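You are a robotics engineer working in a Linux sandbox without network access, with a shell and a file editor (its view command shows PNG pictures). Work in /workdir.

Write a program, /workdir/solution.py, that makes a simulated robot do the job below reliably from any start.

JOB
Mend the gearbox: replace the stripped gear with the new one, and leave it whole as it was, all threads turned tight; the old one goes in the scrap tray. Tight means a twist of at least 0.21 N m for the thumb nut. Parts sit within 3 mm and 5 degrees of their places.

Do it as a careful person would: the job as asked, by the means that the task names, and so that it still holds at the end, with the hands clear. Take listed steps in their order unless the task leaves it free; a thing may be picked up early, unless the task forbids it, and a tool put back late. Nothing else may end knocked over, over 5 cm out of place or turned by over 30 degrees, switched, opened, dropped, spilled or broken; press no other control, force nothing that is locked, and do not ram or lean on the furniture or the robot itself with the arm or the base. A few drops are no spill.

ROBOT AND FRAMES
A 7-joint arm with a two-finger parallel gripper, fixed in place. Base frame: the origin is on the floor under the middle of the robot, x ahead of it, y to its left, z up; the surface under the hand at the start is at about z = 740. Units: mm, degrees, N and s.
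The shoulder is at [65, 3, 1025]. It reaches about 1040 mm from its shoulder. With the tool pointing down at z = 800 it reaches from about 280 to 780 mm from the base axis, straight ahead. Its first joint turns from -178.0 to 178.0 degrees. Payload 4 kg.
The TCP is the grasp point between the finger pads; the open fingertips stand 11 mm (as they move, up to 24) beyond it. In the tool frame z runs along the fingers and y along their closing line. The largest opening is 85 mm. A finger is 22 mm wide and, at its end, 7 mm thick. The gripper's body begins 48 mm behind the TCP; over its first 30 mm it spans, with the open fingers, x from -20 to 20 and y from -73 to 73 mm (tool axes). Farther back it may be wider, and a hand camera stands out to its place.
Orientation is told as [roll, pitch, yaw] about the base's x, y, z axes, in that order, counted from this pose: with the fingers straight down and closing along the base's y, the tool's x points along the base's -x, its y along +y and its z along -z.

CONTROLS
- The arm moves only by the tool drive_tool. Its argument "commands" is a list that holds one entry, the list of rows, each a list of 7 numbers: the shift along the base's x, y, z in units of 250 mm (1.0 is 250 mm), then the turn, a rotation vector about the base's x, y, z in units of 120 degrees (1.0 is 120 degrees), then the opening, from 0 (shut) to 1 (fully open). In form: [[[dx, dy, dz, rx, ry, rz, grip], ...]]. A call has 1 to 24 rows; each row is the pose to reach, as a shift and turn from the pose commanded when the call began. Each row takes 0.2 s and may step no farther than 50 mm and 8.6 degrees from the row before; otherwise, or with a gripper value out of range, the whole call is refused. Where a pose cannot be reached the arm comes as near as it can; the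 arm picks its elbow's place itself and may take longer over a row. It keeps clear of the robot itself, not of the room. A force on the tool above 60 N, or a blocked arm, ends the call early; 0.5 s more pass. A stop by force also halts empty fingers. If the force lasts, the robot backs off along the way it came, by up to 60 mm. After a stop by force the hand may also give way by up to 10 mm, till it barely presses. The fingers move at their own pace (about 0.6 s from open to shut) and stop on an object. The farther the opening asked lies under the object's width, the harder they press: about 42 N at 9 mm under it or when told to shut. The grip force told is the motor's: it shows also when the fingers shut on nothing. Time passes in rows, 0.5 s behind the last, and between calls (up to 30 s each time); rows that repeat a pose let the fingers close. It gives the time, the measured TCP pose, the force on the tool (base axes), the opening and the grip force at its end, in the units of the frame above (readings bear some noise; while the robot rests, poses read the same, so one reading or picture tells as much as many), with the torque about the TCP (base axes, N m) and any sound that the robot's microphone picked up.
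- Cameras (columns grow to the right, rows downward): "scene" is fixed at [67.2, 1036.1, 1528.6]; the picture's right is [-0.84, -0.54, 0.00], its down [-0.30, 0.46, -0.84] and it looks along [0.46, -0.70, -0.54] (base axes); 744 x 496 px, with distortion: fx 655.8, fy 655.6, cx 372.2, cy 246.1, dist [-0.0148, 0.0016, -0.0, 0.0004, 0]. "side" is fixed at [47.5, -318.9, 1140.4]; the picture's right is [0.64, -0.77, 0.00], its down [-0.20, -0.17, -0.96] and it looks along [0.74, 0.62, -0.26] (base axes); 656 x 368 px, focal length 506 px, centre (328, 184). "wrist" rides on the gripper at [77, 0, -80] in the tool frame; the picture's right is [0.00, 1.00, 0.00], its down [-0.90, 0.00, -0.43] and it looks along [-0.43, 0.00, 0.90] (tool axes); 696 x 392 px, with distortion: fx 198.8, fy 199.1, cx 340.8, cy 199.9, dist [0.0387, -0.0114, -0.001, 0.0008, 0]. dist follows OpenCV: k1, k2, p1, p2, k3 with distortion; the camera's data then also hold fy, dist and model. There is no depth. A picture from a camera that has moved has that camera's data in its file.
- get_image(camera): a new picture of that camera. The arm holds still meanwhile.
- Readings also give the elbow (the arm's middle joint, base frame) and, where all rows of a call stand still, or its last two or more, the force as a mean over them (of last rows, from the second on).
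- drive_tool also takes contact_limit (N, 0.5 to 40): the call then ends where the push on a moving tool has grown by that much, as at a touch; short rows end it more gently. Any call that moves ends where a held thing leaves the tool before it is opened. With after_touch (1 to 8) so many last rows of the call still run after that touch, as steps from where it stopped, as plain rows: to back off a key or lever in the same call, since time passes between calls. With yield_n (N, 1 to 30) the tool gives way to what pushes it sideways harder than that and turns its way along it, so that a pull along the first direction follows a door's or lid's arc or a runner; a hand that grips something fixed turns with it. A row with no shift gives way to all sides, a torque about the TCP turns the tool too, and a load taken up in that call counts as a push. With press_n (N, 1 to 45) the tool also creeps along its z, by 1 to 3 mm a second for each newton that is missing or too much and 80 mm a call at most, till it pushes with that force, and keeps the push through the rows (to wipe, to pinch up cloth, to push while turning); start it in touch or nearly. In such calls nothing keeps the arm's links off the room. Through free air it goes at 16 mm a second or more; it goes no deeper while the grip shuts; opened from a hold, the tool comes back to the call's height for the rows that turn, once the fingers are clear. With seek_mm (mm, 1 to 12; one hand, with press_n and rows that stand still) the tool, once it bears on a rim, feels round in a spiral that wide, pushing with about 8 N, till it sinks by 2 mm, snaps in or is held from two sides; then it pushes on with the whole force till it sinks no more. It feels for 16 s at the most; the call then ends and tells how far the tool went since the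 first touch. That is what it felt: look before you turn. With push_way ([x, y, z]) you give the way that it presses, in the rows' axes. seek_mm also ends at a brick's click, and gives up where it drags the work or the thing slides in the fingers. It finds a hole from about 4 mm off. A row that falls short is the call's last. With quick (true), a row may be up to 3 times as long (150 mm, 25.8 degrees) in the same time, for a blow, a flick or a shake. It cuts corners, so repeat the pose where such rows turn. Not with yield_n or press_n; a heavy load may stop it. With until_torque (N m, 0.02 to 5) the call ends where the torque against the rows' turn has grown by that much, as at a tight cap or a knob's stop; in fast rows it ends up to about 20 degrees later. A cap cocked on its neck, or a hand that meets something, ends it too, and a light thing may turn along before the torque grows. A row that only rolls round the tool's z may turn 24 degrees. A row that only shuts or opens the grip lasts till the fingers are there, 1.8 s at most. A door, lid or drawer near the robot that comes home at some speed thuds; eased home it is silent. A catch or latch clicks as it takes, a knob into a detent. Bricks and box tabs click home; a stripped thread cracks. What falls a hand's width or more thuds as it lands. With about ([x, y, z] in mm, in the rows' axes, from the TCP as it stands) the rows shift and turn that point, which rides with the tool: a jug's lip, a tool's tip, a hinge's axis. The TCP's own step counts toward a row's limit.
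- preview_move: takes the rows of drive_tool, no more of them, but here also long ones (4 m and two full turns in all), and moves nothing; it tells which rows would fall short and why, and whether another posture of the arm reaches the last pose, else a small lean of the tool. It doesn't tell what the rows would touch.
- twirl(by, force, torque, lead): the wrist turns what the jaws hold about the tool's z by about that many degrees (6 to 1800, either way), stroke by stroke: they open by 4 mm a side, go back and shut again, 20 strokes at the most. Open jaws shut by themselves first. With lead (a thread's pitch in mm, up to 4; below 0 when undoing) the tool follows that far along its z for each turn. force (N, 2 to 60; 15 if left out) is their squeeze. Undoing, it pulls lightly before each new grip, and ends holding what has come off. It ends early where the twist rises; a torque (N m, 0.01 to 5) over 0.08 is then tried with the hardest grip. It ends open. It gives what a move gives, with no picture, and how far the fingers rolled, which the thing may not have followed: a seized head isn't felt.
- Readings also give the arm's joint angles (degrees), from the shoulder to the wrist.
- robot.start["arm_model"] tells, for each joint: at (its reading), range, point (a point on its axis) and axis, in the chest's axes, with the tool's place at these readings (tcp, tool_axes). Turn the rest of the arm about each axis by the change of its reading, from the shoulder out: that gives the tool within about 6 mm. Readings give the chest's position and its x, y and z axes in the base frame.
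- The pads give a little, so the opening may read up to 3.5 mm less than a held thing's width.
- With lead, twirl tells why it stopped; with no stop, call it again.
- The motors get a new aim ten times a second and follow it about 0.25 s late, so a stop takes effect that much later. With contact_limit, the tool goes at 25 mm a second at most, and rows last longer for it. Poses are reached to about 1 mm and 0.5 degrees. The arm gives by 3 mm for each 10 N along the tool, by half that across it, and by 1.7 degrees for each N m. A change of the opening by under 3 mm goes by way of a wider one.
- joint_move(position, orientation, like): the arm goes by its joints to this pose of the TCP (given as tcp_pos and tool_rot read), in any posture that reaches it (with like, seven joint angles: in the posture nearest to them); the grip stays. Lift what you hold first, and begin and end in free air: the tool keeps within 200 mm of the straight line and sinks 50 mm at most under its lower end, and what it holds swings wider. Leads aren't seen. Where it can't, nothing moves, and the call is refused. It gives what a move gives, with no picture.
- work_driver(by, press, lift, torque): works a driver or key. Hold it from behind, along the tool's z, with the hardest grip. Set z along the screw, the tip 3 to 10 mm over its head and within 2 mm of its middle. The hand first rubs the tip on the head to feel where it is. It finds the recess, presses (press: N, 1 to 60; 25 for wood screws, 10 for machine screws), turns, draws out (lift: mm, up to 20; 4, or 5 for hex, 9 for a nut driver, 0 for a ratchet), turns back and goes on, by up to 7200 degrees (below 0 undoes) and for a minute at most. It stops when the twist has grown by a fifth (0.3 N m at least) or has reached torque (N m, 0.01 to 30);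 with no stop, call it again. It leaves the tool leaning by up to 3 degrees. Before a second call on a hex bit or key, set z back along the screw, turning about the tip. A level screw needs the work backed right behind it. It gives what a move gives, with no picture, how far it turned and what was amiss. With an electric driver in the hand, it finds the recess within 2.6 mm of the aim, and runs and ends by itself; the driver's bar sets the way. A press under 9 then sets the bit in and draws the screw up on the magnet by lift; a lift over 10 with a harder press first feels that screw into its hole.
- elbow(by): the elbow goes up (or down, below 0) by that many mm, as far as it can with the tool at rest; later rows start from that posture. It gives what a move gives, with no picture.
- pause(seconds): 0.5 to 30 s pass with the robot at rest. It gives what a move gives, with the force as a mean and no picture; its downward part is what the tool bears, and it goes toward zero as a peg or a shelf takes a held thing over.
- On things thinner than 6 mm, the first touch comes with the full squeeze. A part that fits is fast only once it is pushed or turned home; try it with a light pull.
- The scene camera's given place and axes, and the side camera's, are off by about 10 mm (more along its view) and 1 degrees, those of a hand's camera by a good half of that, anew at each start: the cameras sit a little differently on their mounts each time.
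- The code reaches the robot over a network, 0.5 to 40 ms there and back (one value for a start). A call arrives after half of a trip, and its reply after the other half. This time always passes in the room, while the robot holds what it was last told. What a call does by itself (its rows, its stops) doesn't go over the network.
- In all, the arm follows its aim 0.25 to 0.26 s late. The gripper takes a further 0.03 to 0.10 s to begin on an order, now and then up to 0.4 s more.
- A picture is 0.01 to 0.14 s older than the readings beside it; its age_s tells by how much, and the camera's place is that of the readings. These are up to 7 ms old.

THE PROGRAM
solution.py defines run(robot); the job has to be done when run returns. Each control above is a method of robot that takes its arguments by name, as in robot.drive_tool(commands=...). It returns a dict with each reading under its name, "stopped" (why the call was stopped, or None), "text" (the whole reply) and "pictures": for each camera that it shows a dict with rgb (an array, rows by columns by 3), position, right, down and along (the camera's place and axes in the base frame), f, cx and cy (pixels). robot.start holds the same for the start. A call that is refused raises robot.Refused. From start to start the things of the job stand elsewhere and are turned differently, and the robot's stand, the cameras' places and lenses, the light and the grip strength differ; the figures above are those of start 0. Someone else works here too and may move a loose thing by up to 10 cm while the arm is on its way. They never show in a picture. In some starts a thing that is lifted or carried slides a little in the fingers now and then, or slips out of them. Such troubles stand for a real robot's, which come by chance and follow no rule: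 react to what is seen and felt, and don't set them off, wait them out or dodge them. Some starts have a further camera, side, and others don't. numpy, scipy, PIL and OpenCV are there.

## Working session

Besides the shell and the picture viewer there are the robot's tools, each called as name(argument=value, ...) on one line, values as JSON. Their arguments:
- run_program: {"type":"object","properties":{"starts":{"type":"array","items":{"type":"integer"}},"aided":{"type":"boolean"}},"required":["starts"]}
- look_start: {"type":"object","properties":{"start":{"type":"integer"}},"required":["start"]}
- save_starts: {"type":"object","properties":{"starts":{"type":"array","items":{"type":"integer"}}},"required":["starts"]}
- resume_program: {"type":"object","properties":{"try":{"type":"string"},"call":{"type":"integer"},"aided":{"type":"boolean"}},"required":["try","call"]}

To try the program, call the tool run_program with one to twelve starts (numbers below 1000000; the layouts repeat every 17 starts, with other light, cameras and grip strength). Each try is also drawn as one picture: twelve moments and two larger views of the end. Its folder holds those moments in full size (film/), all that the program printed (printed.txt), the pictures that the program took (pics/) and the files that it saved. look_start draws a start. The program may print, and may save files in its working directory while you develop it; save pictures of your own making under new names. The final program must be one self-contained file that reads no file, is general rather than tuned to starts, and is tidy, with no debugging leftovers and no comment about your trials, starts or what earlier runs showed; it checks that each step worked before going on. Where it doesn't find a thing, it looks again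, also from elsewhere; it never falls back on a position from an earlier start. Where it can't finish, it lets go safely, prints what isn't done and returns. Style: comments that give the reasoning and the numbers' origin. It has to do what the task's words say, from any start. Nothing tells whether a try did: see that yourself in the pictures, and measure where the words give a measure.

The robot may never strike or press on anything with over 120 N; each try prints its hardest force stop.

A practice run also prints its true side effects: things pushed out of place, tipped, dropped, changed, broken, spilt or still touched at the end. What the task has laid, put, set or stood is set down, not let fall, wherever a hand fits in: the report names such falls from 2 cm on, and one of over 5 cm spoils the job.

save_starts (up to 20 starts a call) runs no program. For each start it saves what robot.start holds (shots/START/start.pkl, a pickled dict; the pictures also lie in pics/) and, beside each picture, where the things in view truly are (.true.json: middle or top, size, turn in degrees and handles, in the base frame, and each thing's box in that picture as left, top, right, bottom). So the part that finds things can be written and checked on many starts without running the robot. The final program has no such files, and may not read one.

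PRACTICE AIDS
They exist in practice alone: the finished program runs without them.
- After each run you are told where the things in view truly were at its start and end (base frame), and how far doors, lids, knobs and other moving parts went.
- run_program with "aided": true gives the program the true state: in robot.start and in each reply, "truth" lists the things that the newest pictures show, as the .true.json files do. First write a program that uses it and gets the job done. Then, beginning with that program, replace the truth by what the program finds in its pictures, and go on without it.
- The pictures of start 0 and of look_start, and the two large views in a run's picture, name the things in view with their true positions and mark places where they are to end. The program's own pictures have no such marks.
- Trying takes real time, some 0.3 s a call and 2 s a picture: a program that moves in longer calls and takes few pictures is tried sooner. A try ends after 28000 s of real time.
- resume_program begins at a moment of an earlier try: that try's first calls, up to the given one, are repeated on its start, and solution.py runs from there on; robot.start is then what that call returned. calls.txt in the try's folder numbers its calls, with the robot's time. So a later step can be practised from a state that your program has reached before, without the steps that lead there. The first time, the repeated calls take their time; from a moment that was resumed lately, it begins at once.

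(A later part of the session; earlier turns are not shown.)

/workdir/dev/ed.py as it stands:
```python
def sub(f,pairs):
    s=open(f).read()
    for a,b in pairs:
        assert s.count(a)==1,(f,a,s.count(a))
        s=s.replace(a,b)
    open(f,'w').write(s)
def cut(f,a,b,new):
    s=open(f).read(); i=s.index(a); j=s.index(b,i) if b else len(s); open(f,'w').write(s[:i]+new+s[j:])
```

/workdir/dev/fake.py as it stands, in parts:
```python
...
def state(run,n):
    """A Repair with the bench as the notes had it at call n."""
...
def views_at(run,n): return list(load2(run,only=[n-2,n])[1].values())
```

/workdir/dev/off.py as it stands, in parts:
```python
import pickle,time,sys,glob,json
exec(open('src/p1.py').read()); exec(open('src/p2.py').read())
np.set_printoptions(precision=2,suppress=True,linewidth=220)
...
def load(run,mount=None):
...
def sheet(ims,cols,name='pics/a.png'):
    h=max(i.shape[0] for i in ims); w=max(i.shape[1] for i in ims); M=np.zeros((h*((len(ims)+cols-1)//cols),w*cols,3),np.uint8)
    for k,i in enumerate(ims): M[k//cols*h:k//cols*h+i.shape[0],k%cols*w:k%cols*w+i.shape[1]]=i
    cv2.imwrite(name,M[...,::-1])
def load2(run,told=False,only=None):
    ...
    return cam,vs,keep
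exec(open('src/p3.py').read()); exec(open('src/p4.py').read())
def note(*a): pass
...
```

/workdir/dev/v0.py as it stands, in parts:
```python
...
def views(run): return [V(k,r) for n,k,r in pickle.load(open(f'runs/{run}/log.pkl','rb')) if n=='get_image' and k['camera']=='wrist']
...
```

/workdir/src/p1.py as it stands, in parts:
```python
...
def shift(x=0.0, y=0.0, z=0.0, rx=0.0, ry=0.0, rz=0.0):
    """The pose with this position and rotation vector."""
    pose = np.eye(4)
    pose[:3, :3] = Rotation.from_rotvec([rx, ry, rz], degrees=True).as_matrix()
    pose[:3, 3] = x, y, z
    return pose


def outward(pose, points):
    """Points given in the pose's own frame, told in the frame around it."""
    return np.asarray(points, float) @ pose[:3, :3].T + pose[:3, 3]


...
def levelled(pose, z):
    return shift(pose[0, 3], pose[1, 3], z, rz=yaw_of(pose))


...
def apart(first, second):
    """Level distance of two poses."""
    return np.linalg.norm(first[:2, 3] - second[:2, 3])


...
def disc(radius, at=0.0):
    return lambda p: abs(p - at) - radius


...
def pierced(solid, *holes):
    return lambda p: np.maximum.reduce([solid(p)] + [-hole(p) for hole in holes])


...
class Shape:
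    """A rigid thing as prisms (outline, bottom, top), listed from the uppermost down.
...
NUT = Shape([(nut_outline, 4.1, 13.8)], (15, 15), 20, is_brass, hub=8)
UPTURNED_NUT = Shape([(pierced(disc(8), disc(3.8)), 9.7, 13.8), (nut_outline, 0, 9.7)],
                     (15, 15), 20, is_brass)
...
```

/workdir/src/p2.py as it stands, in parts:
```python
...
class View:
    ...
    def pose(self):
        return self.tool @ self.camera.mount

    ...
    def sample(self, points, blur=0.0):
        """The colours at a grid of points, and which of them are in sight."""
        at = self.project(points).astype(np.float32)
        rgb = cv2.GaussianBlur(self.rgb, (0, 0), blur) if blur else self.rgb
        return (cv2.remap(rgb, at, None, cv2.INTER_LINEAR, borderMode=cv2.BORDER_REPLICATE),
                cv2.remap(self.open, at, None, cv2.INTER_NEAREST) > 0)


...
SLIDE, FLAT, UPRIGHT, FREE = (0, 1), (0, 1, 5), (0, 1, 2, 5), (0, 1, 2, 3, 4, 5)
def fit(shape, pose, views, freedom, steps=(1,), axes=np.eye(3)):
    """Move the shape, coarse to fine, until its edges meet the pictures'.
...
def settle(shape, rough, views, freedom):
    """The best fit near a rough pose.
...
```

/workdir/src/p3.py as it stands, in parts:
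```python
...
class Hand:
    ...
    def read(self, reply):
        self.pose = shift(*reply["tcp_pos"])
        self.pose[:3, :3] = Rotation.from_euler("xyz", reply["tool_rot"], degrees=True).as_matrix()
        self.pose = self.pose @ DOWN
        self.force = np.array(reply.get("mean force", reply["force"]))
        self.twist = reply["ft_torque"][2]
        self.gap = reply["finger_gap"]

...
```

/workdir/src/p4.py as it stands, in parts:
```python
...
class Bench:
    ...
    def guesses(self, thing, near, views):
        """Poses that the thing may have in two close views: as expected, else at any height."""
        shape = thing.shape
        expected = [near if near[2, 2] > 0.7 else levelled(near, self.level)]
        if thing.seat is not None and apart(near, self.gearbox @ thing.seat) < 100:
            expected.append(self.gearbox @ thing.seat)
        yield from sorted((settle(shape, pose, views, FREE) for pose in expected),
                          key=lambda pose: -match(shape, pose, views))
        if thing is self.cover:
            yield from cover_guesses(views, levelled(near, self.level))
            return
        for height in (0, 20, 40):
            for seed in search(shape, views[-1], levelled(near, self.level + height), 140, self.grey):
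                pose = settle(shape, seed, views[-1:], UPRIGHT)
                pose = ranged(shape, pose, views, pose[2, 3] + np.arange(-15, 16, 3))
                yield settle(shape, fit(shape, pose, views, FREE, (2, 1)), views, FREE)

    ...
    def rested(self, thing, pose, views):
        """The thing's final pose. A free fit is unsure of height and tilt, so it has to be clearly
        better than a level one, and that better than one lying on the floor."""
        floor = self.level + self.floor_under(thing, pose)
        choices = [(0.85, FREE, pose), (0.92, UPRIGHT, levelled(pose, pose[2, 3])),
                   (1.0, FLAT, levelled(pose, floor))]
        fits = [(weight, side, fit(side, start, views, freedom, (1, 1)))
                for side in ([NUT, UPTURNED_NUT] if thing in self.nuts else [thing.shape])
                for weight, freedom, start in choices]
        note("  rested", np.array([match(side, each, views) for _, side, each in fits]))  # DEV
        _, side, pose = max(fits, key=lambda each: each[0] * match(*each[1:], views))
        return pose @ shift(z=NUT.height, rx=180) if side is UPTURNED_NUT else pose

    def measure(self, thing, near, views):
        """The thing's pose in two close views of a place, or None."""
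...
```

View /workdir/pics/a.png

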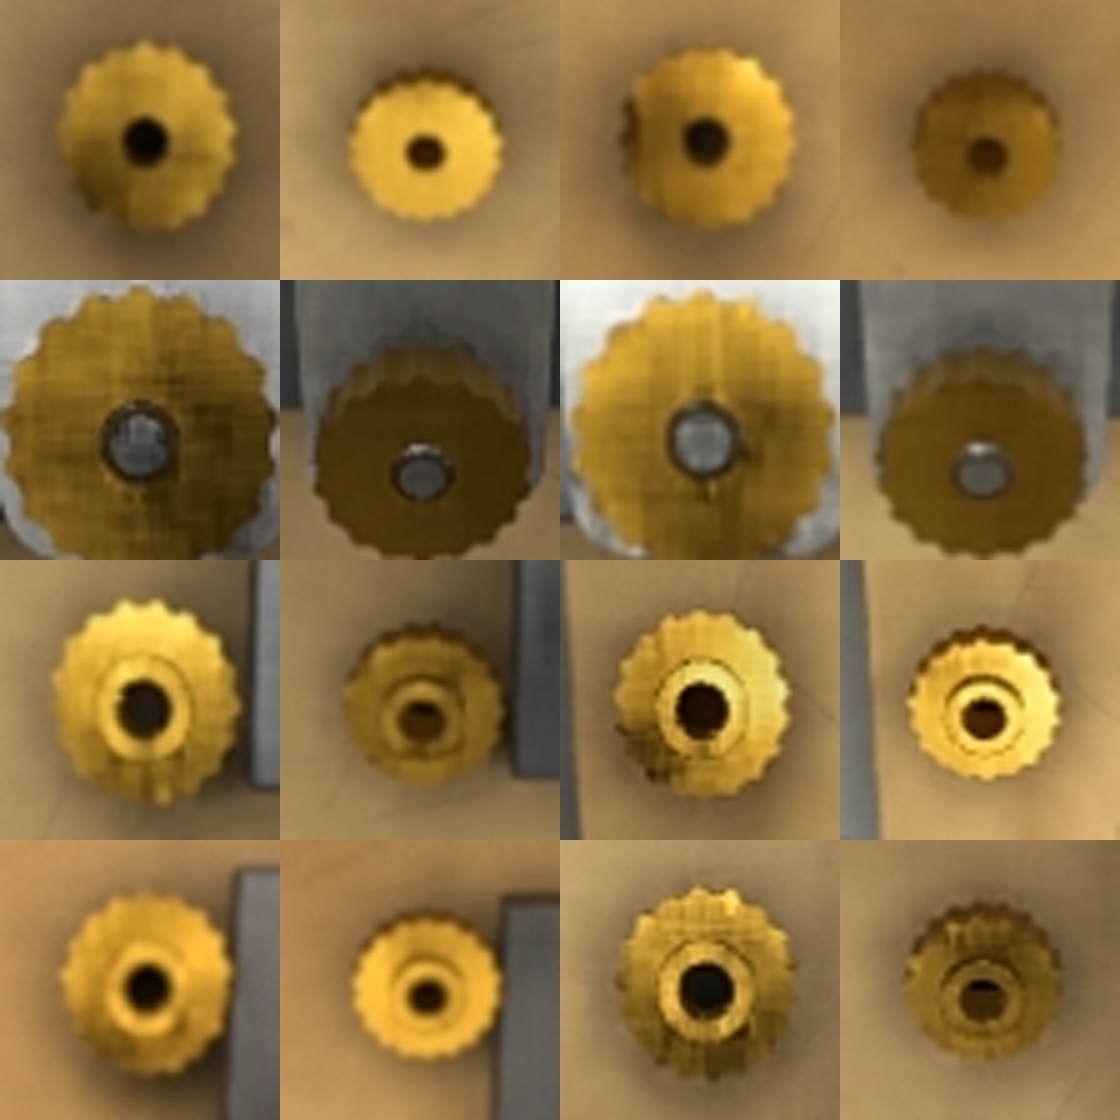

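```bash
cd /workdir; python3 - <<'E'
exec(open('dev/ed.py').read())
sub('src/p1.py',[('''UPTURNED_NUT = Shape([(pierced(disc(8), disc(3.8)), 9.7, 13.8), (nut_outline, 0, 9.7)],''','''UPTURNED_NUT = Shape([(pierced(disc(8), disc(4.6)), 9.7, 13.8), (pierced(nut_outline, disc(4.6)), 0, 9.7)],''')])
sub('src/p4.py',[('''        choices = [(0.85, FREE, pose), (0.92, UPRIGHT, levelled(pose, pose[2, 3])),
                   (1.0, FLAT, levelled(pose, floor))]
        fits = [(weight, side, fit(side, start, views, freedom, (1, 1)))
                for side in ([NUT, UPTURNED_NUT] if thing in self.nuts else [thing.shape])
                for weight, freedom, start in choices]
''','''        top = pose @ shift(z=thing.shape.height)
        choices = [(0.85, FREE, pose), (0.92, UPRIGHT, levelled(top, top[2, 3] - thing.shape.height)),
                   (1.0, FLAT, levelled(top, floor))]
        fits = [(weight, side, settle(side, start, views, freedom))
                for side in ([NUT, UPTURNED_NUT] if thing in self.nuts and thing.fell else [thing.shape])
                for weight, freedom, start in choices]
'''),
('''        expected = [near if near[2, 2] > 0.7 else levelled(near, self.level)]
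''','''        expected = [near] * int(near[2, 2] > 0.7) + [levelled(near, self.level)] * int(near[2, 2] < 0.99)
''')])
E
cat > dev/t26.py <<'E'
exec(open('dev/fake.py').read())
from multiprocessing import Pool
rows=pickle.load(open('dev/nuts.pkl','rb')); rows=[r for r in rows if r[2]>10 or r[3]<0.075 or r[0].startswith('011')]
def one(r):
    global note
    S=[]
    def note(*a):
        if 'rested' in a[0]: S.append(a[1]*np.tile([.85,.92,1],2))
    R,B=state(r[0],r[1]); views=views_at(r[0],r[1]); near=shift(*r[4][:2],751.5 if r[4][2]<770 else r[4][2])@shift(1.5,-1.5,0,ry=0 if r[4][2]>790 else 25)
    t=min(B.nuts,key=lambda t:apart(t.pose,near)); t.fell=True; p=B.measure(t,near,views)
    if p is None: return r[:3],np.nan,None,None
    m=outward(p,(0,0,6.9)); o=min([o for o in views[-1].truth if 'nut' in o['name']],key=lambda o:np.linalg.norm(m-o['centre']))
    return r[:3],S[-1][:3].max()-S[-1][3:].max() if S else np.nan,m-o['centre'],np.degrees(np.arccos(np.clip(p[2,2],-1,1)))
cv2.setNumThreads(1)
with Pool(2) as pool: out=pool.map(one,rows)
print(len(out)); print(np.sort([o[1] for o in out if o[0][2]<45])[:20]); print(np.sort([o[1] for o in out if o[0][2]>135]))
for o in out:
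    if o[2] is None or abs(o[2]).max()>2 or abs(o[3]-o[0][2])>6: print(o)
E
OMP_NUM_THREADS=1 timeout 570 python3 dev/t26.py
```

```text
109
[-0.01 -0.    0.    0.01  0.02  0.02  0.02  0.02  0.03  0.03  0.03  0.03  0.03  0.03  0.03  0.03  0.03  0.03  0.03  0.04]
[-0.18 -0.17 -0.16 -0.16 -0.15 -0.14 -0.14 -0.13 -0.13 -0.13 -0.13 -0.13 -0.13 -0.12 -0.12 -0.12 -0.12 -0.12 -0.11 -0.1  -0.09 -0.08]
(('010_start34', 454, 127), nan, array([ 0.35, -0.17, -2.48]), np.float64(129.29076321871176))
(('010_start42', 335, 0), nan, None, None)
(('011_start15', 315, 0), np.float64(-0.01338570594787597), array([ 0.69, -0.18,  5.08]), np.float64(180.0))
(('011_start8', 209, 0), np.float64(-0.0033662527799606656), array([ 0.3 , -0.04,  4.68]), np.float64(179.99999914622634))
```

```bash
cd /workdir; cat > dev/show.sh <<'E'
grep -E "${4:-FOUND|grasp|##|park|outline}" runs/$1/notes.txt | awk -v a=$2 -v b=$3 '$1>=a && $1<=b' | sed 's/  */ /g' | cut -c1-${5:-135}
E
sh dev/show.sh 011_start3 252 256 "drive|FOUND|grasp" 200; sh dev/show.sh 011_start14 148 186 "drive|FOUND|grasp|##" 190 | head -14;  sh dev/show.sh 011_start19 134 142 "drive|FOUND|grasp|##" 190; sh dev/show.sh 011_start3 740 760; sh dev/show.sh 011_start3 885 893 . 190;  sh dev/show.sh 011_start15 300 460 | head -40
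```

```text
252 415 FOUND thumb nut [ 602.03 -179.25 778.89 0. 0. ] ERR [ 0.03 0.75 -0.01] yaw -3.0 true tilt 180
252 415 grasp thumb nut 173.97 [ 607.76 -174.93 794.1 216.97 -16.84 22.37] [28.5, 42.5]
253 425 drive 9 {} [ 608.3 -175.3 859.1 217.15 -16.94 22.05] miss [ 0.37 0.62 0.25 -0.26 0.2 -0.11] F [-0.8 -0.3 0.7] Tz 0.06 gap 42.50 
254 426 drive 2 {} [ 609.9 -177.2 816.5 216.85 -16.94 22.3 ] miss [ 1.05 3.1 1.25 -0.12 -0. 0.15] F [ 0.7 -3.8 3.1] Tz -0.04 gap 43.30 
255 427 drive 7 {'contact_limit': 5} [ 610.1 -177.4 815. 216.58 -17.32 22.26] miss [ 0.34 3.38 -0.18 -0.43 -0.2 0.5 ] F [ 0.2 -3.1 -1. ] Tz -0.04 gap 42.70 stopped in row 2: the force on the tool chan
256 428 drive 2 {} [ 609.8 -173.7 862. 217.22 -17.01 22.24] miss [ 0.91 0.24 -3.33 -0.21 0. -0.2 ] F [-0.1 -0.7 -1.4] Tz 0.03 gap 42.40 
148 255 drive 6 {} [723.1 -36.3 860.5 270.3 0.2 0.2] miss [ 0.63 0.62 -0.2 0.2 0.2 -0.3 ] F [-0.02 -0.4 0. ] Tz 0.00 gap 85.20 
150 256 drive 4 {} [720.8 22.6 859. 270.3 0.2 0.1] miss [-0.47 -1.68 1.3 0.1 0.2 -0.3 ] F [-0.21 0.4 0.09] Tz -0.02 gap 85.20 
151 256 FOUND thumb nut [705.46 23.38 765.9 10.12 0. ] ERR [0.46 0.38 0.8 ] yaw 7.1 true tilt 0
151 256 grasp thumb nut 33.45 [705.46 23.38 792.1 210.12 0. 0. ] [28.5, 42.5]
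152 261 drive 9 {} [706.1 24. 860.5 210. -0.17 -0.1 ] miss [ 0.86 -0.22 -0.2 -0.2 -0. 0.12] F [-0.7 -0.4 0.2] Tz -0.02 gap 42.30 
153 262 drive 2 {} [708.7 21.5 821.4 209.9 -0.46 -0.61] miss [ 1.86 3.25 -5.3 -0.7 0.3 0.22] F [-1.9 -3.1 9.1] Tz -0.06 gap 43.10 
154 263 drive 7 {'contact_limit': 5} [709.8 20.1 820.7 209.69 -0.82 -1.39] miss [ 2.11 5.01 -0. -1.4 0.79 0.43] F [-1.1 0. 2.5] Tz 0.02 gap 42.80 stopped in row 4: the force on the tool chan
154 263 ## trouble: the fingers met something on their way to the thumb nut
155 264 drive 1 {} [710.8 19.5 860. 209.69 -0.73 -1.34] miss [ 2.67 6.03 0.3 -1.3 0.8 0.43] F [ 0.5 -0.4 0.6] Tz -0.02 gap 42.50 
155 264 ## trouble: the arm fell short of its aim
156 266 drive 11 {} [705. -36.9 859.7 270.1 -0.3 0.1] miss [-0.28 -0.46 0.6 0.1 -0.3 -0.1 ] F [ 0.18 -0.09 -0.08] Tz 0.01 gap 85.10 
158 268 drive 4 {} [702.9 24.8 861.4 270.1 0.1 0.2] miss [ 1.42 -2.56 -1.1 0.2 0.1 -0.1 ] F [ 0.26 -0.09 0.12] Tz 0.01 gap 85.10 
159 268 FOUND thumb nut [705.41 23.52 765.9 10.28 0. ] ERR [0.41 0.52 0.8 ] yaw 7.3 true tilt 0
159 268 grasp thumb nut 33.89 [699.71 23.49 794.21 180.28 0.08 -16. ] [28.5, 42.5]
135 222 drive 4 {} [ 606.4 -239.1 858.1 270. 0.1 -0.1] miss [ 1.72 -1.01 1.41 -0.1 0.1 0. ] F [-0.44 -0.48 0. ] Tz 0.01 gap 85.10 
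137 223 drive 4 {} [ 606.4 -179.2 861. 269.9 0.1 -0.1] miss [ 1.62 -1.01 -1.49 -0.1 0.1 0.1 ] F [0. 0.8 0.02] Tz -0.02 gap 85.10 
138 223 FOUND thumb nut [ 607.64 -180.42 765.11 15.62 0. ] ERR [0.64 0.58 0.01] yaw 6.6 true tilt 0
138 223 grasp thumb nut 32.19 [ 605.29 -182.09 792.61 215.62 4.66 -6.5 ] [28.5, 42.5]
139 227 drive 8 {} [ 605.5 -180.8 860. 215.61 4.8 -6.53] miss [ 0.98 -0.93 -0.36 0.1 0.1 0.02] F [0.3 0.3 0.6] Tz 0.01 gap 42.60 
140 228 drive 2 {} [ 606.4 -181.3 820.2 215.48 4.63 -7.01] miss [ 1.85 -0. -3.37 -0.32 0.4 0.12] F [ 0.1 -1. 6.8] Tz 0.00 gap 43.00 
141 229 drive 7 {'contact_limit': 5} [ 608.6 -184.5 819.1 215.31 4.11 -7.87] miss [ 1.27 3.88 0.18 -1.23 0.8 0.22] F [-0.4 -0.4 2.7] Tz -0.02 gap 43.00 stopped in row 4: the force on the too
141 229 ## trouble: the fingers met something on their way to the thumb nut
142 230 drive 2 {} [ 607.7 -183.7 858.4 215.42 4.23 -7.67] miss [ 0.86 2.71 1.24 -1.02 0.7 0.12] F [ 0.4 -0.1 0.4] Tz 0.02 gap 42.70 
743 1227 FOUND small gear [550.58 -76.52 751.49 48.07 0. ] ERR [-0.42 0.48 -0.36] yaw 0.1 true tilt 180
743 1227 grasp small gear 32.61 [550.58 -76.52 777.62 288.07 0. 0. ] [29.5, 43.5]
747 1234 ## trouble: the fingers shut to 0 mm, which is not the small gear
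757 1244 FOUND small gear [501.72 -8.46 751.49 50.2 0. ] ERR [-0.28 -0.46 -0.36] yaw 0.2 true tilt 180
757 1244 grasp small gear 32.65 [501.72 -8.46 777.62 290.2 0. 0. ] [29.5, 43.5]
885 1427 drive 8 {} [753.7 -61.1 859.3 30.8 -0.1 0.17] miss [-0.59 -1.57 0.19 0. 0.2 -0.03] F [-1.1 0.4 -0.3] Tz -0.01 gap 59.20 
886 1428 drive 2 {} [754. -63. 802.4 30.8 -0.05 0.09] miss [ 0.13 -3.36 -2.47 0. 0.1 -0.03] F [ 0.4 -0.3 -0.1] Tz 0.00 gap 59.20 
887 1430 drive 7 {'contact_limit': 5} [753.4 -60.3 774.6 30.9 -0.1 0.17] miss [-0.74 -0.73 1.33 0. 0.2 -0.13] F [0.2 0.9 0.1] Tz 0.00 gap 58.90 
888 1432 drive 1 {} [753.4 -60.3 774.9 30.9 -0.1 0.17] miss [-0.67 -0.67 0.91 0. 0.18 -0.12] F [0.09 0.19 0.17] Tz 0.02 gap 44.30 
889 1433 drive 3 {} [753. -62.2 860.4 30.8 -0.19 0.12] miss [ 0.64 -2.09 -0.91 0.1 0.18 -0.02] F [0.1 0. 0.2] Tz 0.03 gap 44.30 
890 1436 drive 12 {} [710.3 -65.4 859. 120.7 -0.09 -0.05] miss [-0.06 -0.24 0.54 -0.02 0.16 -0.15] F [ 0.2 1.1 -0.6] Tz 0.01 gap 52.30 
891 1437 drive 1 {} [710.6 -65.4 859.1 120.7 -0.03 -0.14] miss [ 0.1 -0.48 0.39 0.08 0.15 -0.14] F [ 0.19 -0.29 -0.02] Tz 0.01 gap 0.20 
891 1437 ## trouble: row 1 steps farther than a row can; nothing moved
892 1438 drive 5 {} [710.6 -65.5 859.1 120.7 -0.03 -0.14] miss [ 0.18 -0.43 0.39 0.08 0.15 -0.14] F [ 0.14 -0.11 0.03] Tz -0.01 gap 0.20 
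893 1440 drive 1 {} [710.6 -65.4 859.1 120.7 -0.03 -0.14] miss [-0.09 -0.05 -0. 0. 0. 0. ] F [0.14 0.2 0.27] Tz 0.00 gap 58.60 
307 553 park [558.9 -99.82 751.96 104.94 0. ] [558.9 -99.84 778.39 303.41 0.05 -0. ]
315 564 FOUND thumb nut [559.71 -99.12 751.96 121.68 0. ] ERR [ 0.71 -0.12 0.86] yaw 6.7 true tilt 0
315 564 ## drop thumb nut
319 567 FOUND thumb nut [559.43 -99.26 751.96 121.94 0. ] ERR [ 0.43 -0.26 0.86] yaw 6.9 true tilt 0
319 567 grasp thumb nut 32.89 [559.43 -99.26 778.16 301.94 0. 0. ] [28.5, 42.5]
326 579 ## DROPPED thumb nut
326 579 ## drop thumb nut
340 592 outline [ 564.06 -104.29 749.85 -57.95 11.87] [ 0.18 -0.11 0.98] 0.24
340 592 FOUND thumb nut [ 565.71 -105.03 765.76 0. 0. ] ERR [-0.29 -0.03 0.86] yaw 1.0 true tilt 180
340 592 grasp thumb nut 173.89 [560.89 -99.7 780.97 312.18 -20.75 -18.8 ] [28.5, 42.5]
345 609 ## trouble: the thumb nut has to be laid flat first
346 610 park [ 558.9 -99.82 766.46 -165.06 90. ] [ 550.06 -112.35 773.83 234.82 50.59 -35.66]
354 624 outline [ 560.05 -100.84 764.19 57.06 87.92] [0.58 0.81 0.04] 0.26
354 624 FOUND thumb nut [ 560.05 -100.84 764.19 57.06 87.92] ERR [ 0.07 -0.24 -0.56] yaw -6.9 true tilt 90
354 624 grasp thumb nut 62.08 [567. -92.96 786.64 234.53 -1.6 4.49] [28.5, 42.5]
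359 636 ## trouble: the thumb nut has to be laid flat first
360 637 park [558.91 -84.82 758.14 -60.18 40. ] [554.21 -76.55 780.99 120.08 -38.08 -21.84]
368 654 FOUND thumb nut [558.33 -82.98 751.96 2.58 0. ] ERR [0.33 0.02 0.86] yaw 6.6 true tilt 0
368 654 grasp thumb nut 32.40 [558.33 -82.98 778.16 262.58 0. 0. ] [28.5, 42.5]
375 666 ## DROPPED thumb nut
375 666 ## fetch
389 678 FOUND thumb nut [559.59 -85. 751.96 4.91 0. ] ERR [-0.41 0. 0.86] yaw 5.9 true tilt 0
389 678 grasp thumb nut 32.75 [559.59 -85. 778.16 294.91 0. 0. ] [28.5, 42.5]
393 685 park [558.9 -99.82 751.96 14.94 0. ] [ 559.23 -100.36 778. 305.23 -0.02 -0.14]
397 693 ## take off cover
401 696 grasp cover -5.62 [ 640.2 -178.64 815.89 269.81 0. 0. ] [36, 50]
406 704 park [ 559.74 -470.14 761.96 90.15 0. ] [ 559.71 -459. 781.1 270.15 0.1 0. ]
414 715 FOUND cover [ 559.74 -470.56 761.96 90.21 0. ] ERR [-0.26 -0.56 0.51] yaw 0.2 true tilt 0
414 715 ## drop cover
418 718 FOUND cover [ 560.15 -470.42 761.96 90.2 0. ] ERR [ 0.15 -0.42 0.51] yaw 0.2 true tilt 0
418 718 grasp cover -28.00 [ 560.11 -459.42 781.49 270.2 0. 0. ] [36, 50]
425 730 ## DROPPED cover
425 730 ## drop cover
```

```bash
cd /workdir; cat > dev/t27.py <<'E'
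exec(open('dev/fake.py').read())
rows=pickle.load(open('dev/nuts.pkl','rb')); out=[]
for r in rows:
    if r[4][2]>790 or 10<r[2]<170 or r[0]=='010_start42': continue
    views=views_at(r[0],r[1]); z=r[4][2]-(13.8 if r[0]>'011' and r[3]<0 else 0); pose=shift(*r[4][:2],z)
    ring=np.exp(1j*np.radians([np.arange(0,360,15)]))*np.array([[2.0],[4.1],[6.3]]); pts=outward(pose,np.dstack([ring.real,ring.imag,np.full(ring.shape,13.8)]))
    s=[]
    for v in views:
        a,b,c=v.sample(pts)[0][...,1].mean(1); s.append((b-a)/(c-a))
    out.append((r[2],*s))
out=np.array(out)
for k in (1,2): print(np.percentile(out[out[:,0]<90,k],[0,2,10,50,100]),np.sort(out[out[:,0]>90,k]))
cam,vs,keep=load2('011_start15',only=list(range(426,445))); vs=list(vs.values())[:6]
print([(o['centre'],o['yaw'],o['tilt']) for o in vs[0].truth if 'cover' in o['name']])
sheet([v.rgb.astype(np.uint8) for v in vs],2)
E
python3 dev/t27.py
```

```text
[0.24 0.3  0.46 0.57 0.76] [0.28 0.33 0.33 0.36 0.37 0.38 0.38 0.43 0.43 0.44 0.45 0.49 0.49 0.49 0.54 0.56 0.56 0.57 0.57 0.58 0.58 0.58]
[0.34 0.37 0.4  0.52 0.61] [0.26 0.28 0.33 0.35 0.4  0.42 0.46 0.47 0.47 0.52 0.53 0.53 0.54 0.54 0.56 0.57 0.57 0.57 0.58 0.58 0.58 0.59]
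[([585.0, -265.0, 768.0], -92.0, 165)]
```

View /workdir/pics/a.png

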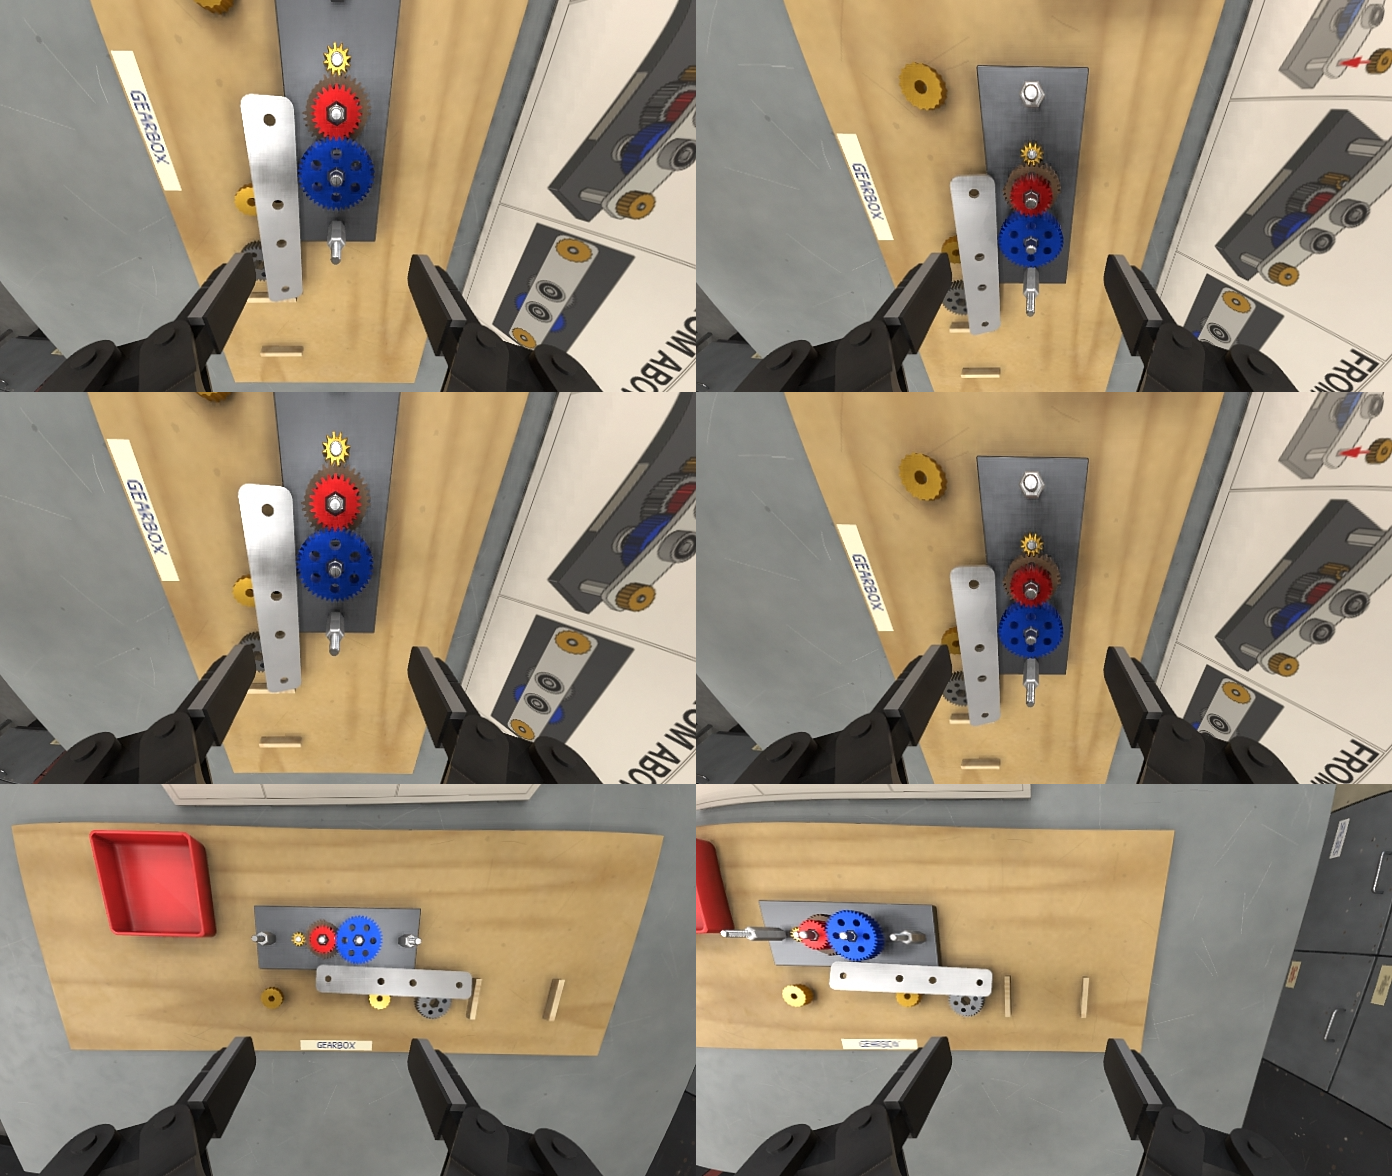

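```bash
cd /workdir; python3 - <<'E'
exec(open('dev/ed.py').read())
sub('src/p1.py',[('''UPTURNED_NUT = Shape([(pierced(disc(8), disc(4.6)), 9.7, 13.8), (pierced(nut_outline, disc(4.6)), 0, 9.7)],''','''UPTURNED_NUT = Shape([(pierced(disc(8), disc(3.8)), 9.7, 13.8), (nut_outline, 0, 9.7)],''')])
E
cat > dev/t27.py <<'E'
exec(open('dev/fake.py').read())
rows=pickle.load(open('dev/nuts.pkl','rb')); out=[]; T=[]
R_=np.arange(5.5,12.6,0.5)
for r in rows:
    if r[4][2]>790 or 10<r[2]<170 or r[0]=='010_start42' or r[:2] in (('011_start19',338),('011_start3',291)): continue
    views=views_at(r[0],r[1]); z=r[4][2]-(13.8 if r[0]>'011' and r[3]<0 else 0); pose=shift(*r[4][:2],z); s=[]
    for k,v in enumerate(views):
        d=(v.pose-pose)[:2,3]; a=np.arctan2(d[1],d[0])
        ring=np.exp(1j*(a+np.radians([np.arange(0,360,10) if k==0 else np.arange(-60,61,10)])))*R_[:,None]; pts=outward(pose,np.dstack([ring.real,ring.imag,np.full(ring.shape,13.8)]))
        p=np.log(v.sample(pts)[0][...,1].mean(1)); s.append(p-p[2])
    out.append(s); T.append(r[2]>90)
out=np.array(out); T=np.array(T); print(R_)
for k in (0,1):
    for c in (~T,T): print(k,out[c,k].mean(0)); print(' ',out[c,k].std(0))
    dip=np.minimum(out[:,k,1:4].max(1),out[:,k,10:13].max(1))-out[:,k,5:9].min(1)
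    print(np.sort(dip[~T])[-10:],np.sort(dip[T]))
E
python3 dev/t27.py; OMP_NUM_THREADS=1 timeout 500 python3 dev/t26.py
```

```text
[ 5.5  6.   6.5  7.   7.5  8.   8.5  9.   9.5 10.  10.5 11.  11.5 12.  12.5]
0 [-0.01 -0.    0.    0.    0.01  0.02  0.02  0.03  0.04  0.05  0.06  0.06  0.07  0.08  0.08]
  [0.02 0.01 0.   0.01 0.02 0.02 0.03 0.03 0.03 0.04 0.04 0.05 0.05 0.05 0.05]
0 [ 0.    0.03  0.   -0.07 -0.18 -0.26 -0.3  -0.31 -0.31 -0.3  -0.29 -0.28 -0.27 -0.26 -0.26]
  [0.01 0.01 0.   0.01 0.05 0.08 0.1  0.11 0.11 0.1  0.09 0.09 0.08 0.08 0.08]
[0.02 0.02 0.02 0.02 0.02 0.02 0.03 0.03 0.03 0.03] [-0.   -0.    0.01  0.01  0.01  0.01  0.02  0.03  0.04  0.06  0.06  0.07  0.07  0.07  0.07  0.08  0.08  0.09  0.1   0.1   0.12  0.15]
1 [-0.01  0.    0.   -0.   -0.   -0.   -0.   -0.    0.    0.    0.    0.    0.01  0.01  0.02]
  [0.03 0.01 0.   0.01 0.01 0.02 0.02 0.03 0.03 0.04 0.05 0.06 0.06 0.07 0.08]
1 [ 0.01  0.03  0.   -0.08 -0.22 -0.36 -0.4  -0.32 -0.21 -0.15 -0.12 -0.1  -0.09 -0.08 -0.07]
  [0.02 0.01 0.   0.02 0.06 0.13 0.16 0.12 0.11 0.11 0.11 0.11 0.11 0.11 0.11]
[0.01 0.01 0.01 0.01 0.01 0.01 0.02 0.02 0.02 0.03] [0.17 0.21 0.22 0.22 0.23 0.24 0.24 0.24 0.25 0.25 0.25 0.25 0.26 0.29 0.3  0.34 0.34 0.37 0.37 0.49 0.58 0.68]
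109
[0.03 0.04 0.05 0.06 0.06 0.06 0.06 0.06 0.06 0.06 0.07 0.07 0.07 0.07 0.08 0.08 0.08 0.08 0.08 0.08]
[-0.17 -0.15 -0.15 -0.14 -0.12 -0.12 -0.12 -0.11 -0.11 -0.11 -0.11 -0.1  -0.1  -0.1  -0.09 -0.09 -0.09 -0.09 -0.09 -0.08 -0.08 -0.08]
(('010_start34', 454, 127), nan, array([ 0.35, -0.17, -2.48]), np.float64(129.29076321871176))
(('010_start42', 335, 0), nan, None, None)
```

```bash
cd /workdir && ls && wc -l src/*.py && cat src/p1.py
```

```text
dev
pics
runs
shots
solution.py
src
start0
   33 src/dev.py
  207 src/p1.py
  358 src/p2.py
  151 src/p3.py
  394 src/p4.py
  435 src/p5.py
    5 src/x1.py
   22 src/x2.py
   34 src/x3.py
 1639 total
"""Mend the gearbox: strip it down, scrap the stripped gear, and build it up with the new one.

Everything is found with the wrist camera, whose true place on the hand is first measured on
the cover's bearings. Each part is then moved by the same loop: look, pick, place, look again.
A part that slips, slides or is moved by someone is simply found anew by the next look.

Units are mm, degrees, N and N m. Poses are 4 x 4 matrices in the robot's base frame.
"""
import copy
import functools
import itertools

import cv2
import numpy as np
from scipy.optimize import least_squares
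from scipy.spatial.transform import Rotation


class Trouble(Exception):
    """A step did not turn out as it should; the text tells what was seen or felt."""


# ---------------------------------------------------------------- poses

def shift(x=0.0, y=0.0, z=0.0, rx=0.0, ry=0.0, rz=0.0):
    """The pose with this position and rotation vector."""
    pose = np.eye(4)
    pose[:3, :3] = Rotation.from_rotvec([rx, ry, rz], degrees=True).as_matrix()
    pose[:3, 3] = x, y, z
    return pose


def outward(pose, points):
    """Points given in the pose's own frame, told in the frame around it."""
    return np.asarray(points, float) @ pose[:3, :3].T + pose[:3, 3]


def inward(pose, points):
    return (np.asarray(points, float) - pose[:3, 3]) @ pose[:3, :3]


def between(first, second):
    """The second pose as seen from the first."""
    return np.linalg.inv(first) @ second


def raised(pose, by):
    return shift(z=by) @ pose


def yaw_of(pose):
    return np.degrees(np.arctan2(pose[1, 0] - pose[0, 1], pose[0, 0] + pose[1, 1]))


def tilt_of(pose):
    return np.degrees(np.arccos(min(1.0, abs(pose[2, 2]))))


def levelled(pose, z):
    return shift(pose[0, 3], pose[1, 3], z, rz=yaw_of(pose))


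def wrap(angle, period=360.0):
    return (angle + period / 2) % period - period / 2


def apart(first, second):
    """Level distance of two poses."""
    return np.linalg.norm(first[:2, 3] - second[:2, 3])


# ---------------------------------------------------------------- the kit

# An outline maps points of the plane (complex numbers) to their distance from its edge,
# negative inside.

def disc(radius, at=0.0):
    return lambda p: abs(p - at) - radius


def box(length, width, corner=0.0, at=0.0):
    def outline(p):
        x = abs(p.real - at) - (length / 2 - corner)
        y = abs(p.imag) - (width / 2 - corner)
        beyond = np.sqrt(np.maximum(x, 0) ** 2 + np.maximum(y, 0) ** 2)
        return beyond + np.minimum(np.maximum(x, y), 0) - corner
    return outline


def pierced(solid, *holes):
    return lambda p: np.maximum.reduce([solid(p)] + [-hole(p) for hole in holes])


def joined(*solids):
    return lambda p: np.minimum.reduce([solid(p) for solid in solids])


def gear_outline(teeth, hole=0.0, hole_circle=0.0, phase=0.0):
    """A 20 DP spur gear (module 1.27) with a half-inch hex bore; x points at a corner of it."""
    pitch_radius = teeth * 1.27 / 2

    def outline(p):
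        radius, angle = abs(p), np.arctan2(p.imag, p.real)
        height = radius - pitch_radius
        # The teeth as the camera shows them: their thin tips and roots are lost in its blur.
        flank = abs(wrap(angle - phase, 2 * np.pi / teeth)) * radius - 0.9 + 0.52 * height
        edge = np.minimum(np.maximum(flank, height - 0.85), height + 1.15)
        angle = abs(wrap(angle, np.pi / 3))
        x, y = radius * np.cos(angle), radius * np.sin(angle)
        edge = np.maximum(edge, 6.35 - 0.866 * x - 0.5 * y)
        return np.maximum(edge, hole - np.sqrt((x - hole_circle) ** 2 + y ** 2)) if hole else edge
    return outline


def nut_outline(p):
    """The thumb nut has 18 shallow lobes and a plain-looking bore."""
    radius = abs(p)
    return np.maximum(radius - 14.5 - 0.4 * np.cos(18 * np.arctan2(p.imag, p.real)), 3.8 - radius)


class Shape:
    """A rigid thing as prisms (outline, bottom, top), listed from the uppermost down.

    Its frame lies in the middle of its underside. size is half its length and width, symmetry
    the turn after which it is the same again, hue a test of its colour, and hub the radius of a
    foot hidden beneath it.
    """

    def __init__(self, prisms, size, symmetry, hue=lambda red, blue: True, hub=0.0):
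        self.prisms, self.size, self.symmetry, self.hue = prisms, size, symmetry, hue
        self.round = symmetry <= 60
        self.height = max(top for _, _, top in prisms)
        self.corners = np.array(list(itertools.product(
            (-size[0], size[0]), (-size[1], size[1]), (0, self.height))))
        circles = [(size[0] - 0.5, z) for z in prisms[-1][1:]] + [(hub, 0)]
        self.hull = self.corners if not self.round else np.array(
            [(radius * np.cos(angle), radius * np.sin(angle), z)
             for radius, z in circles for angle in np.radians(range(0, 360, 10))])

    def distance(self, points):
        flat, z = points[..., 0] + 1j * points[..., 1], points[..., 2]
        return np.minimum.reduce([np.maximum(outline(flat), np.maximum(z - top, bottom - z))
                                  for outline, bottom, top in self.prisms])


# The kit's sizes, measured with the calibrated camera; heights count from the board's top.
SHAFT_A, SHAFT_B, PINION, STUD = 16.5, -25.4, 47.0, 86.0    # places along the gearbox
LOWER_GEAR, UPPER_GEAR, COVER_LEVEL, NUT_LEVEL = 17.9, 30.2, 44.4, 49.5    # undersides
SHAFT_TOP, SEAL_LEVEL, STUD_TOP = 52.5, 57.5, 64.2
GEAR_THICK, PLATE_THICK, BOARD_THICK, RAIL_HEIGHT, TRAY_FLOOR = 12.3, 13.6, 11.5, 10.0, 3.5
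BEARING_SPAN = 70.5         # over both of the cover's bearings
PITCH, THREAD = 1.25, 8.75  # M8 studs; a seated nut is seven turns down its thread
TABLE_Z = 740.0             # as the task tells it; only a first guess for the search


# Hue tests get log(R / G) and log(B / G), balanced on the gearbox's bare metal.
def is_grey(red, blue):
    return (abs(red) < 0.2) & (abs(blue) < 0.25) & (red - blue < 0.25)


def is_dull(red, blue):
    return (abs(red) < 0.4) & (abs(blue) < 0.4)


def is_brown(red, blue):
    return (red > 0.1) & (red < 0.7) & (red - blue > 0.25) & (abs(red + blue - 0.05) < 0.17)


def is_red(red, blue):
    return (red > 0.55) & (blue > -0.5)


def is_blue(red, blue):
    return blue - red > 0.6


def is_wood(red, blue):
    return (red < 0.55) & (blue < -0.2)


def is_brass(red, blue):
    return (red > -0.2) & (red + blue < -0.38)


NEW_GEAR = Shape([(gear_outline(36, 3.1, 14.2), 0, GEAR_THICK)], (24, 24), 60, is_grey)
OLD_GEAR = Shape(NEW_GEAR.prisms, (24, 24), 60, is_brown)
LARGE_GEAR = Shape([(gear_outline(42, 3.7, 16.3, np.pi / 42), 0, GEAR_THICK)], (28, 28), 60, is_blue)
SMALL_GEAR = Shape([(gear_outline(24), 0, GEAR_THICK)], (16.5, 16.5), 60, is_red)
NUT = Shape([(nut_outline, 4.1, 13.8)], (15, 15), 20, is_brass, hub=8)
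UPTURNED_NUT = Shape([(pierced(disc(8), disc(3.8)), 9.7, 13.8), (nut_outline, 0, 9.7)],
                     (15, 15), 20, is_brass)
SEAL = Shape([(pierced(disc(11.3), disc(7.2)), 0, 0)], (11.3, 11.3), 1, is_dull)  # a bearing's black ring
COVER = Shape([
    (joined(*(pierced(disc(11.3, at), disc(7.2, at)) for at in (SHAFT_A, SHAFT_B))), 13.1, 13.1),
    (joined(*(pierced(disc(14.3, at), disc(4.8, at)) for at in (SHAFT_A, SHAFT_B))), 5.1, 13.1),
    (pierced(box(204, 36, 8), disc(4.3, STUD), disc(4.3, -STUD)), 0, 5.1)], (102, 18), 360, is_grey)
END_FOR_END = shift(SHAFT_A + SHAFT_B, rz=180)      # leaves the cover's bearings looking the same
PLATE = Shape([(box(209, 79), 0, PLATE_THICK)], (105, 40), 180, is_grey)
FRAME = Shape([(joined(disc(8, STUD), disc(8, -STUD)), 0, STUD_TOP),
               (joined(disc(7.4, SHAFT_A), disc(7.4, SHAFT_B)), 0, SHAFT_TOP),
               (joined(disc(9, PINION), disc(10.5, SHAFT_B)), 0, UPPER_GEAR),
               *PLATE.prisms], (105, 40), 360)
TRAY = Shape([(pierced(box(109, 109, 10), box(101, 101, 6)), TRAY_FLOOR, 27.0),
              (box(106, 106, 10), 0, TRAY_FLOOR)], (55, 55), 90, is_red)
RAILS = Shape([(joined(box(8, 60, at=55), box(8, 60, at=-55)), 0, RAIL_HEIGHT)], (59, 30), 180)
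BOARD = Shape([(box(800, 300), -BOARD_THICK, 0)], (400, 150), 180, is_wood)
RAILS_ON_BOARD = shift(-250, 60)    # the cover's rest is part of the board; y points at the robot
```

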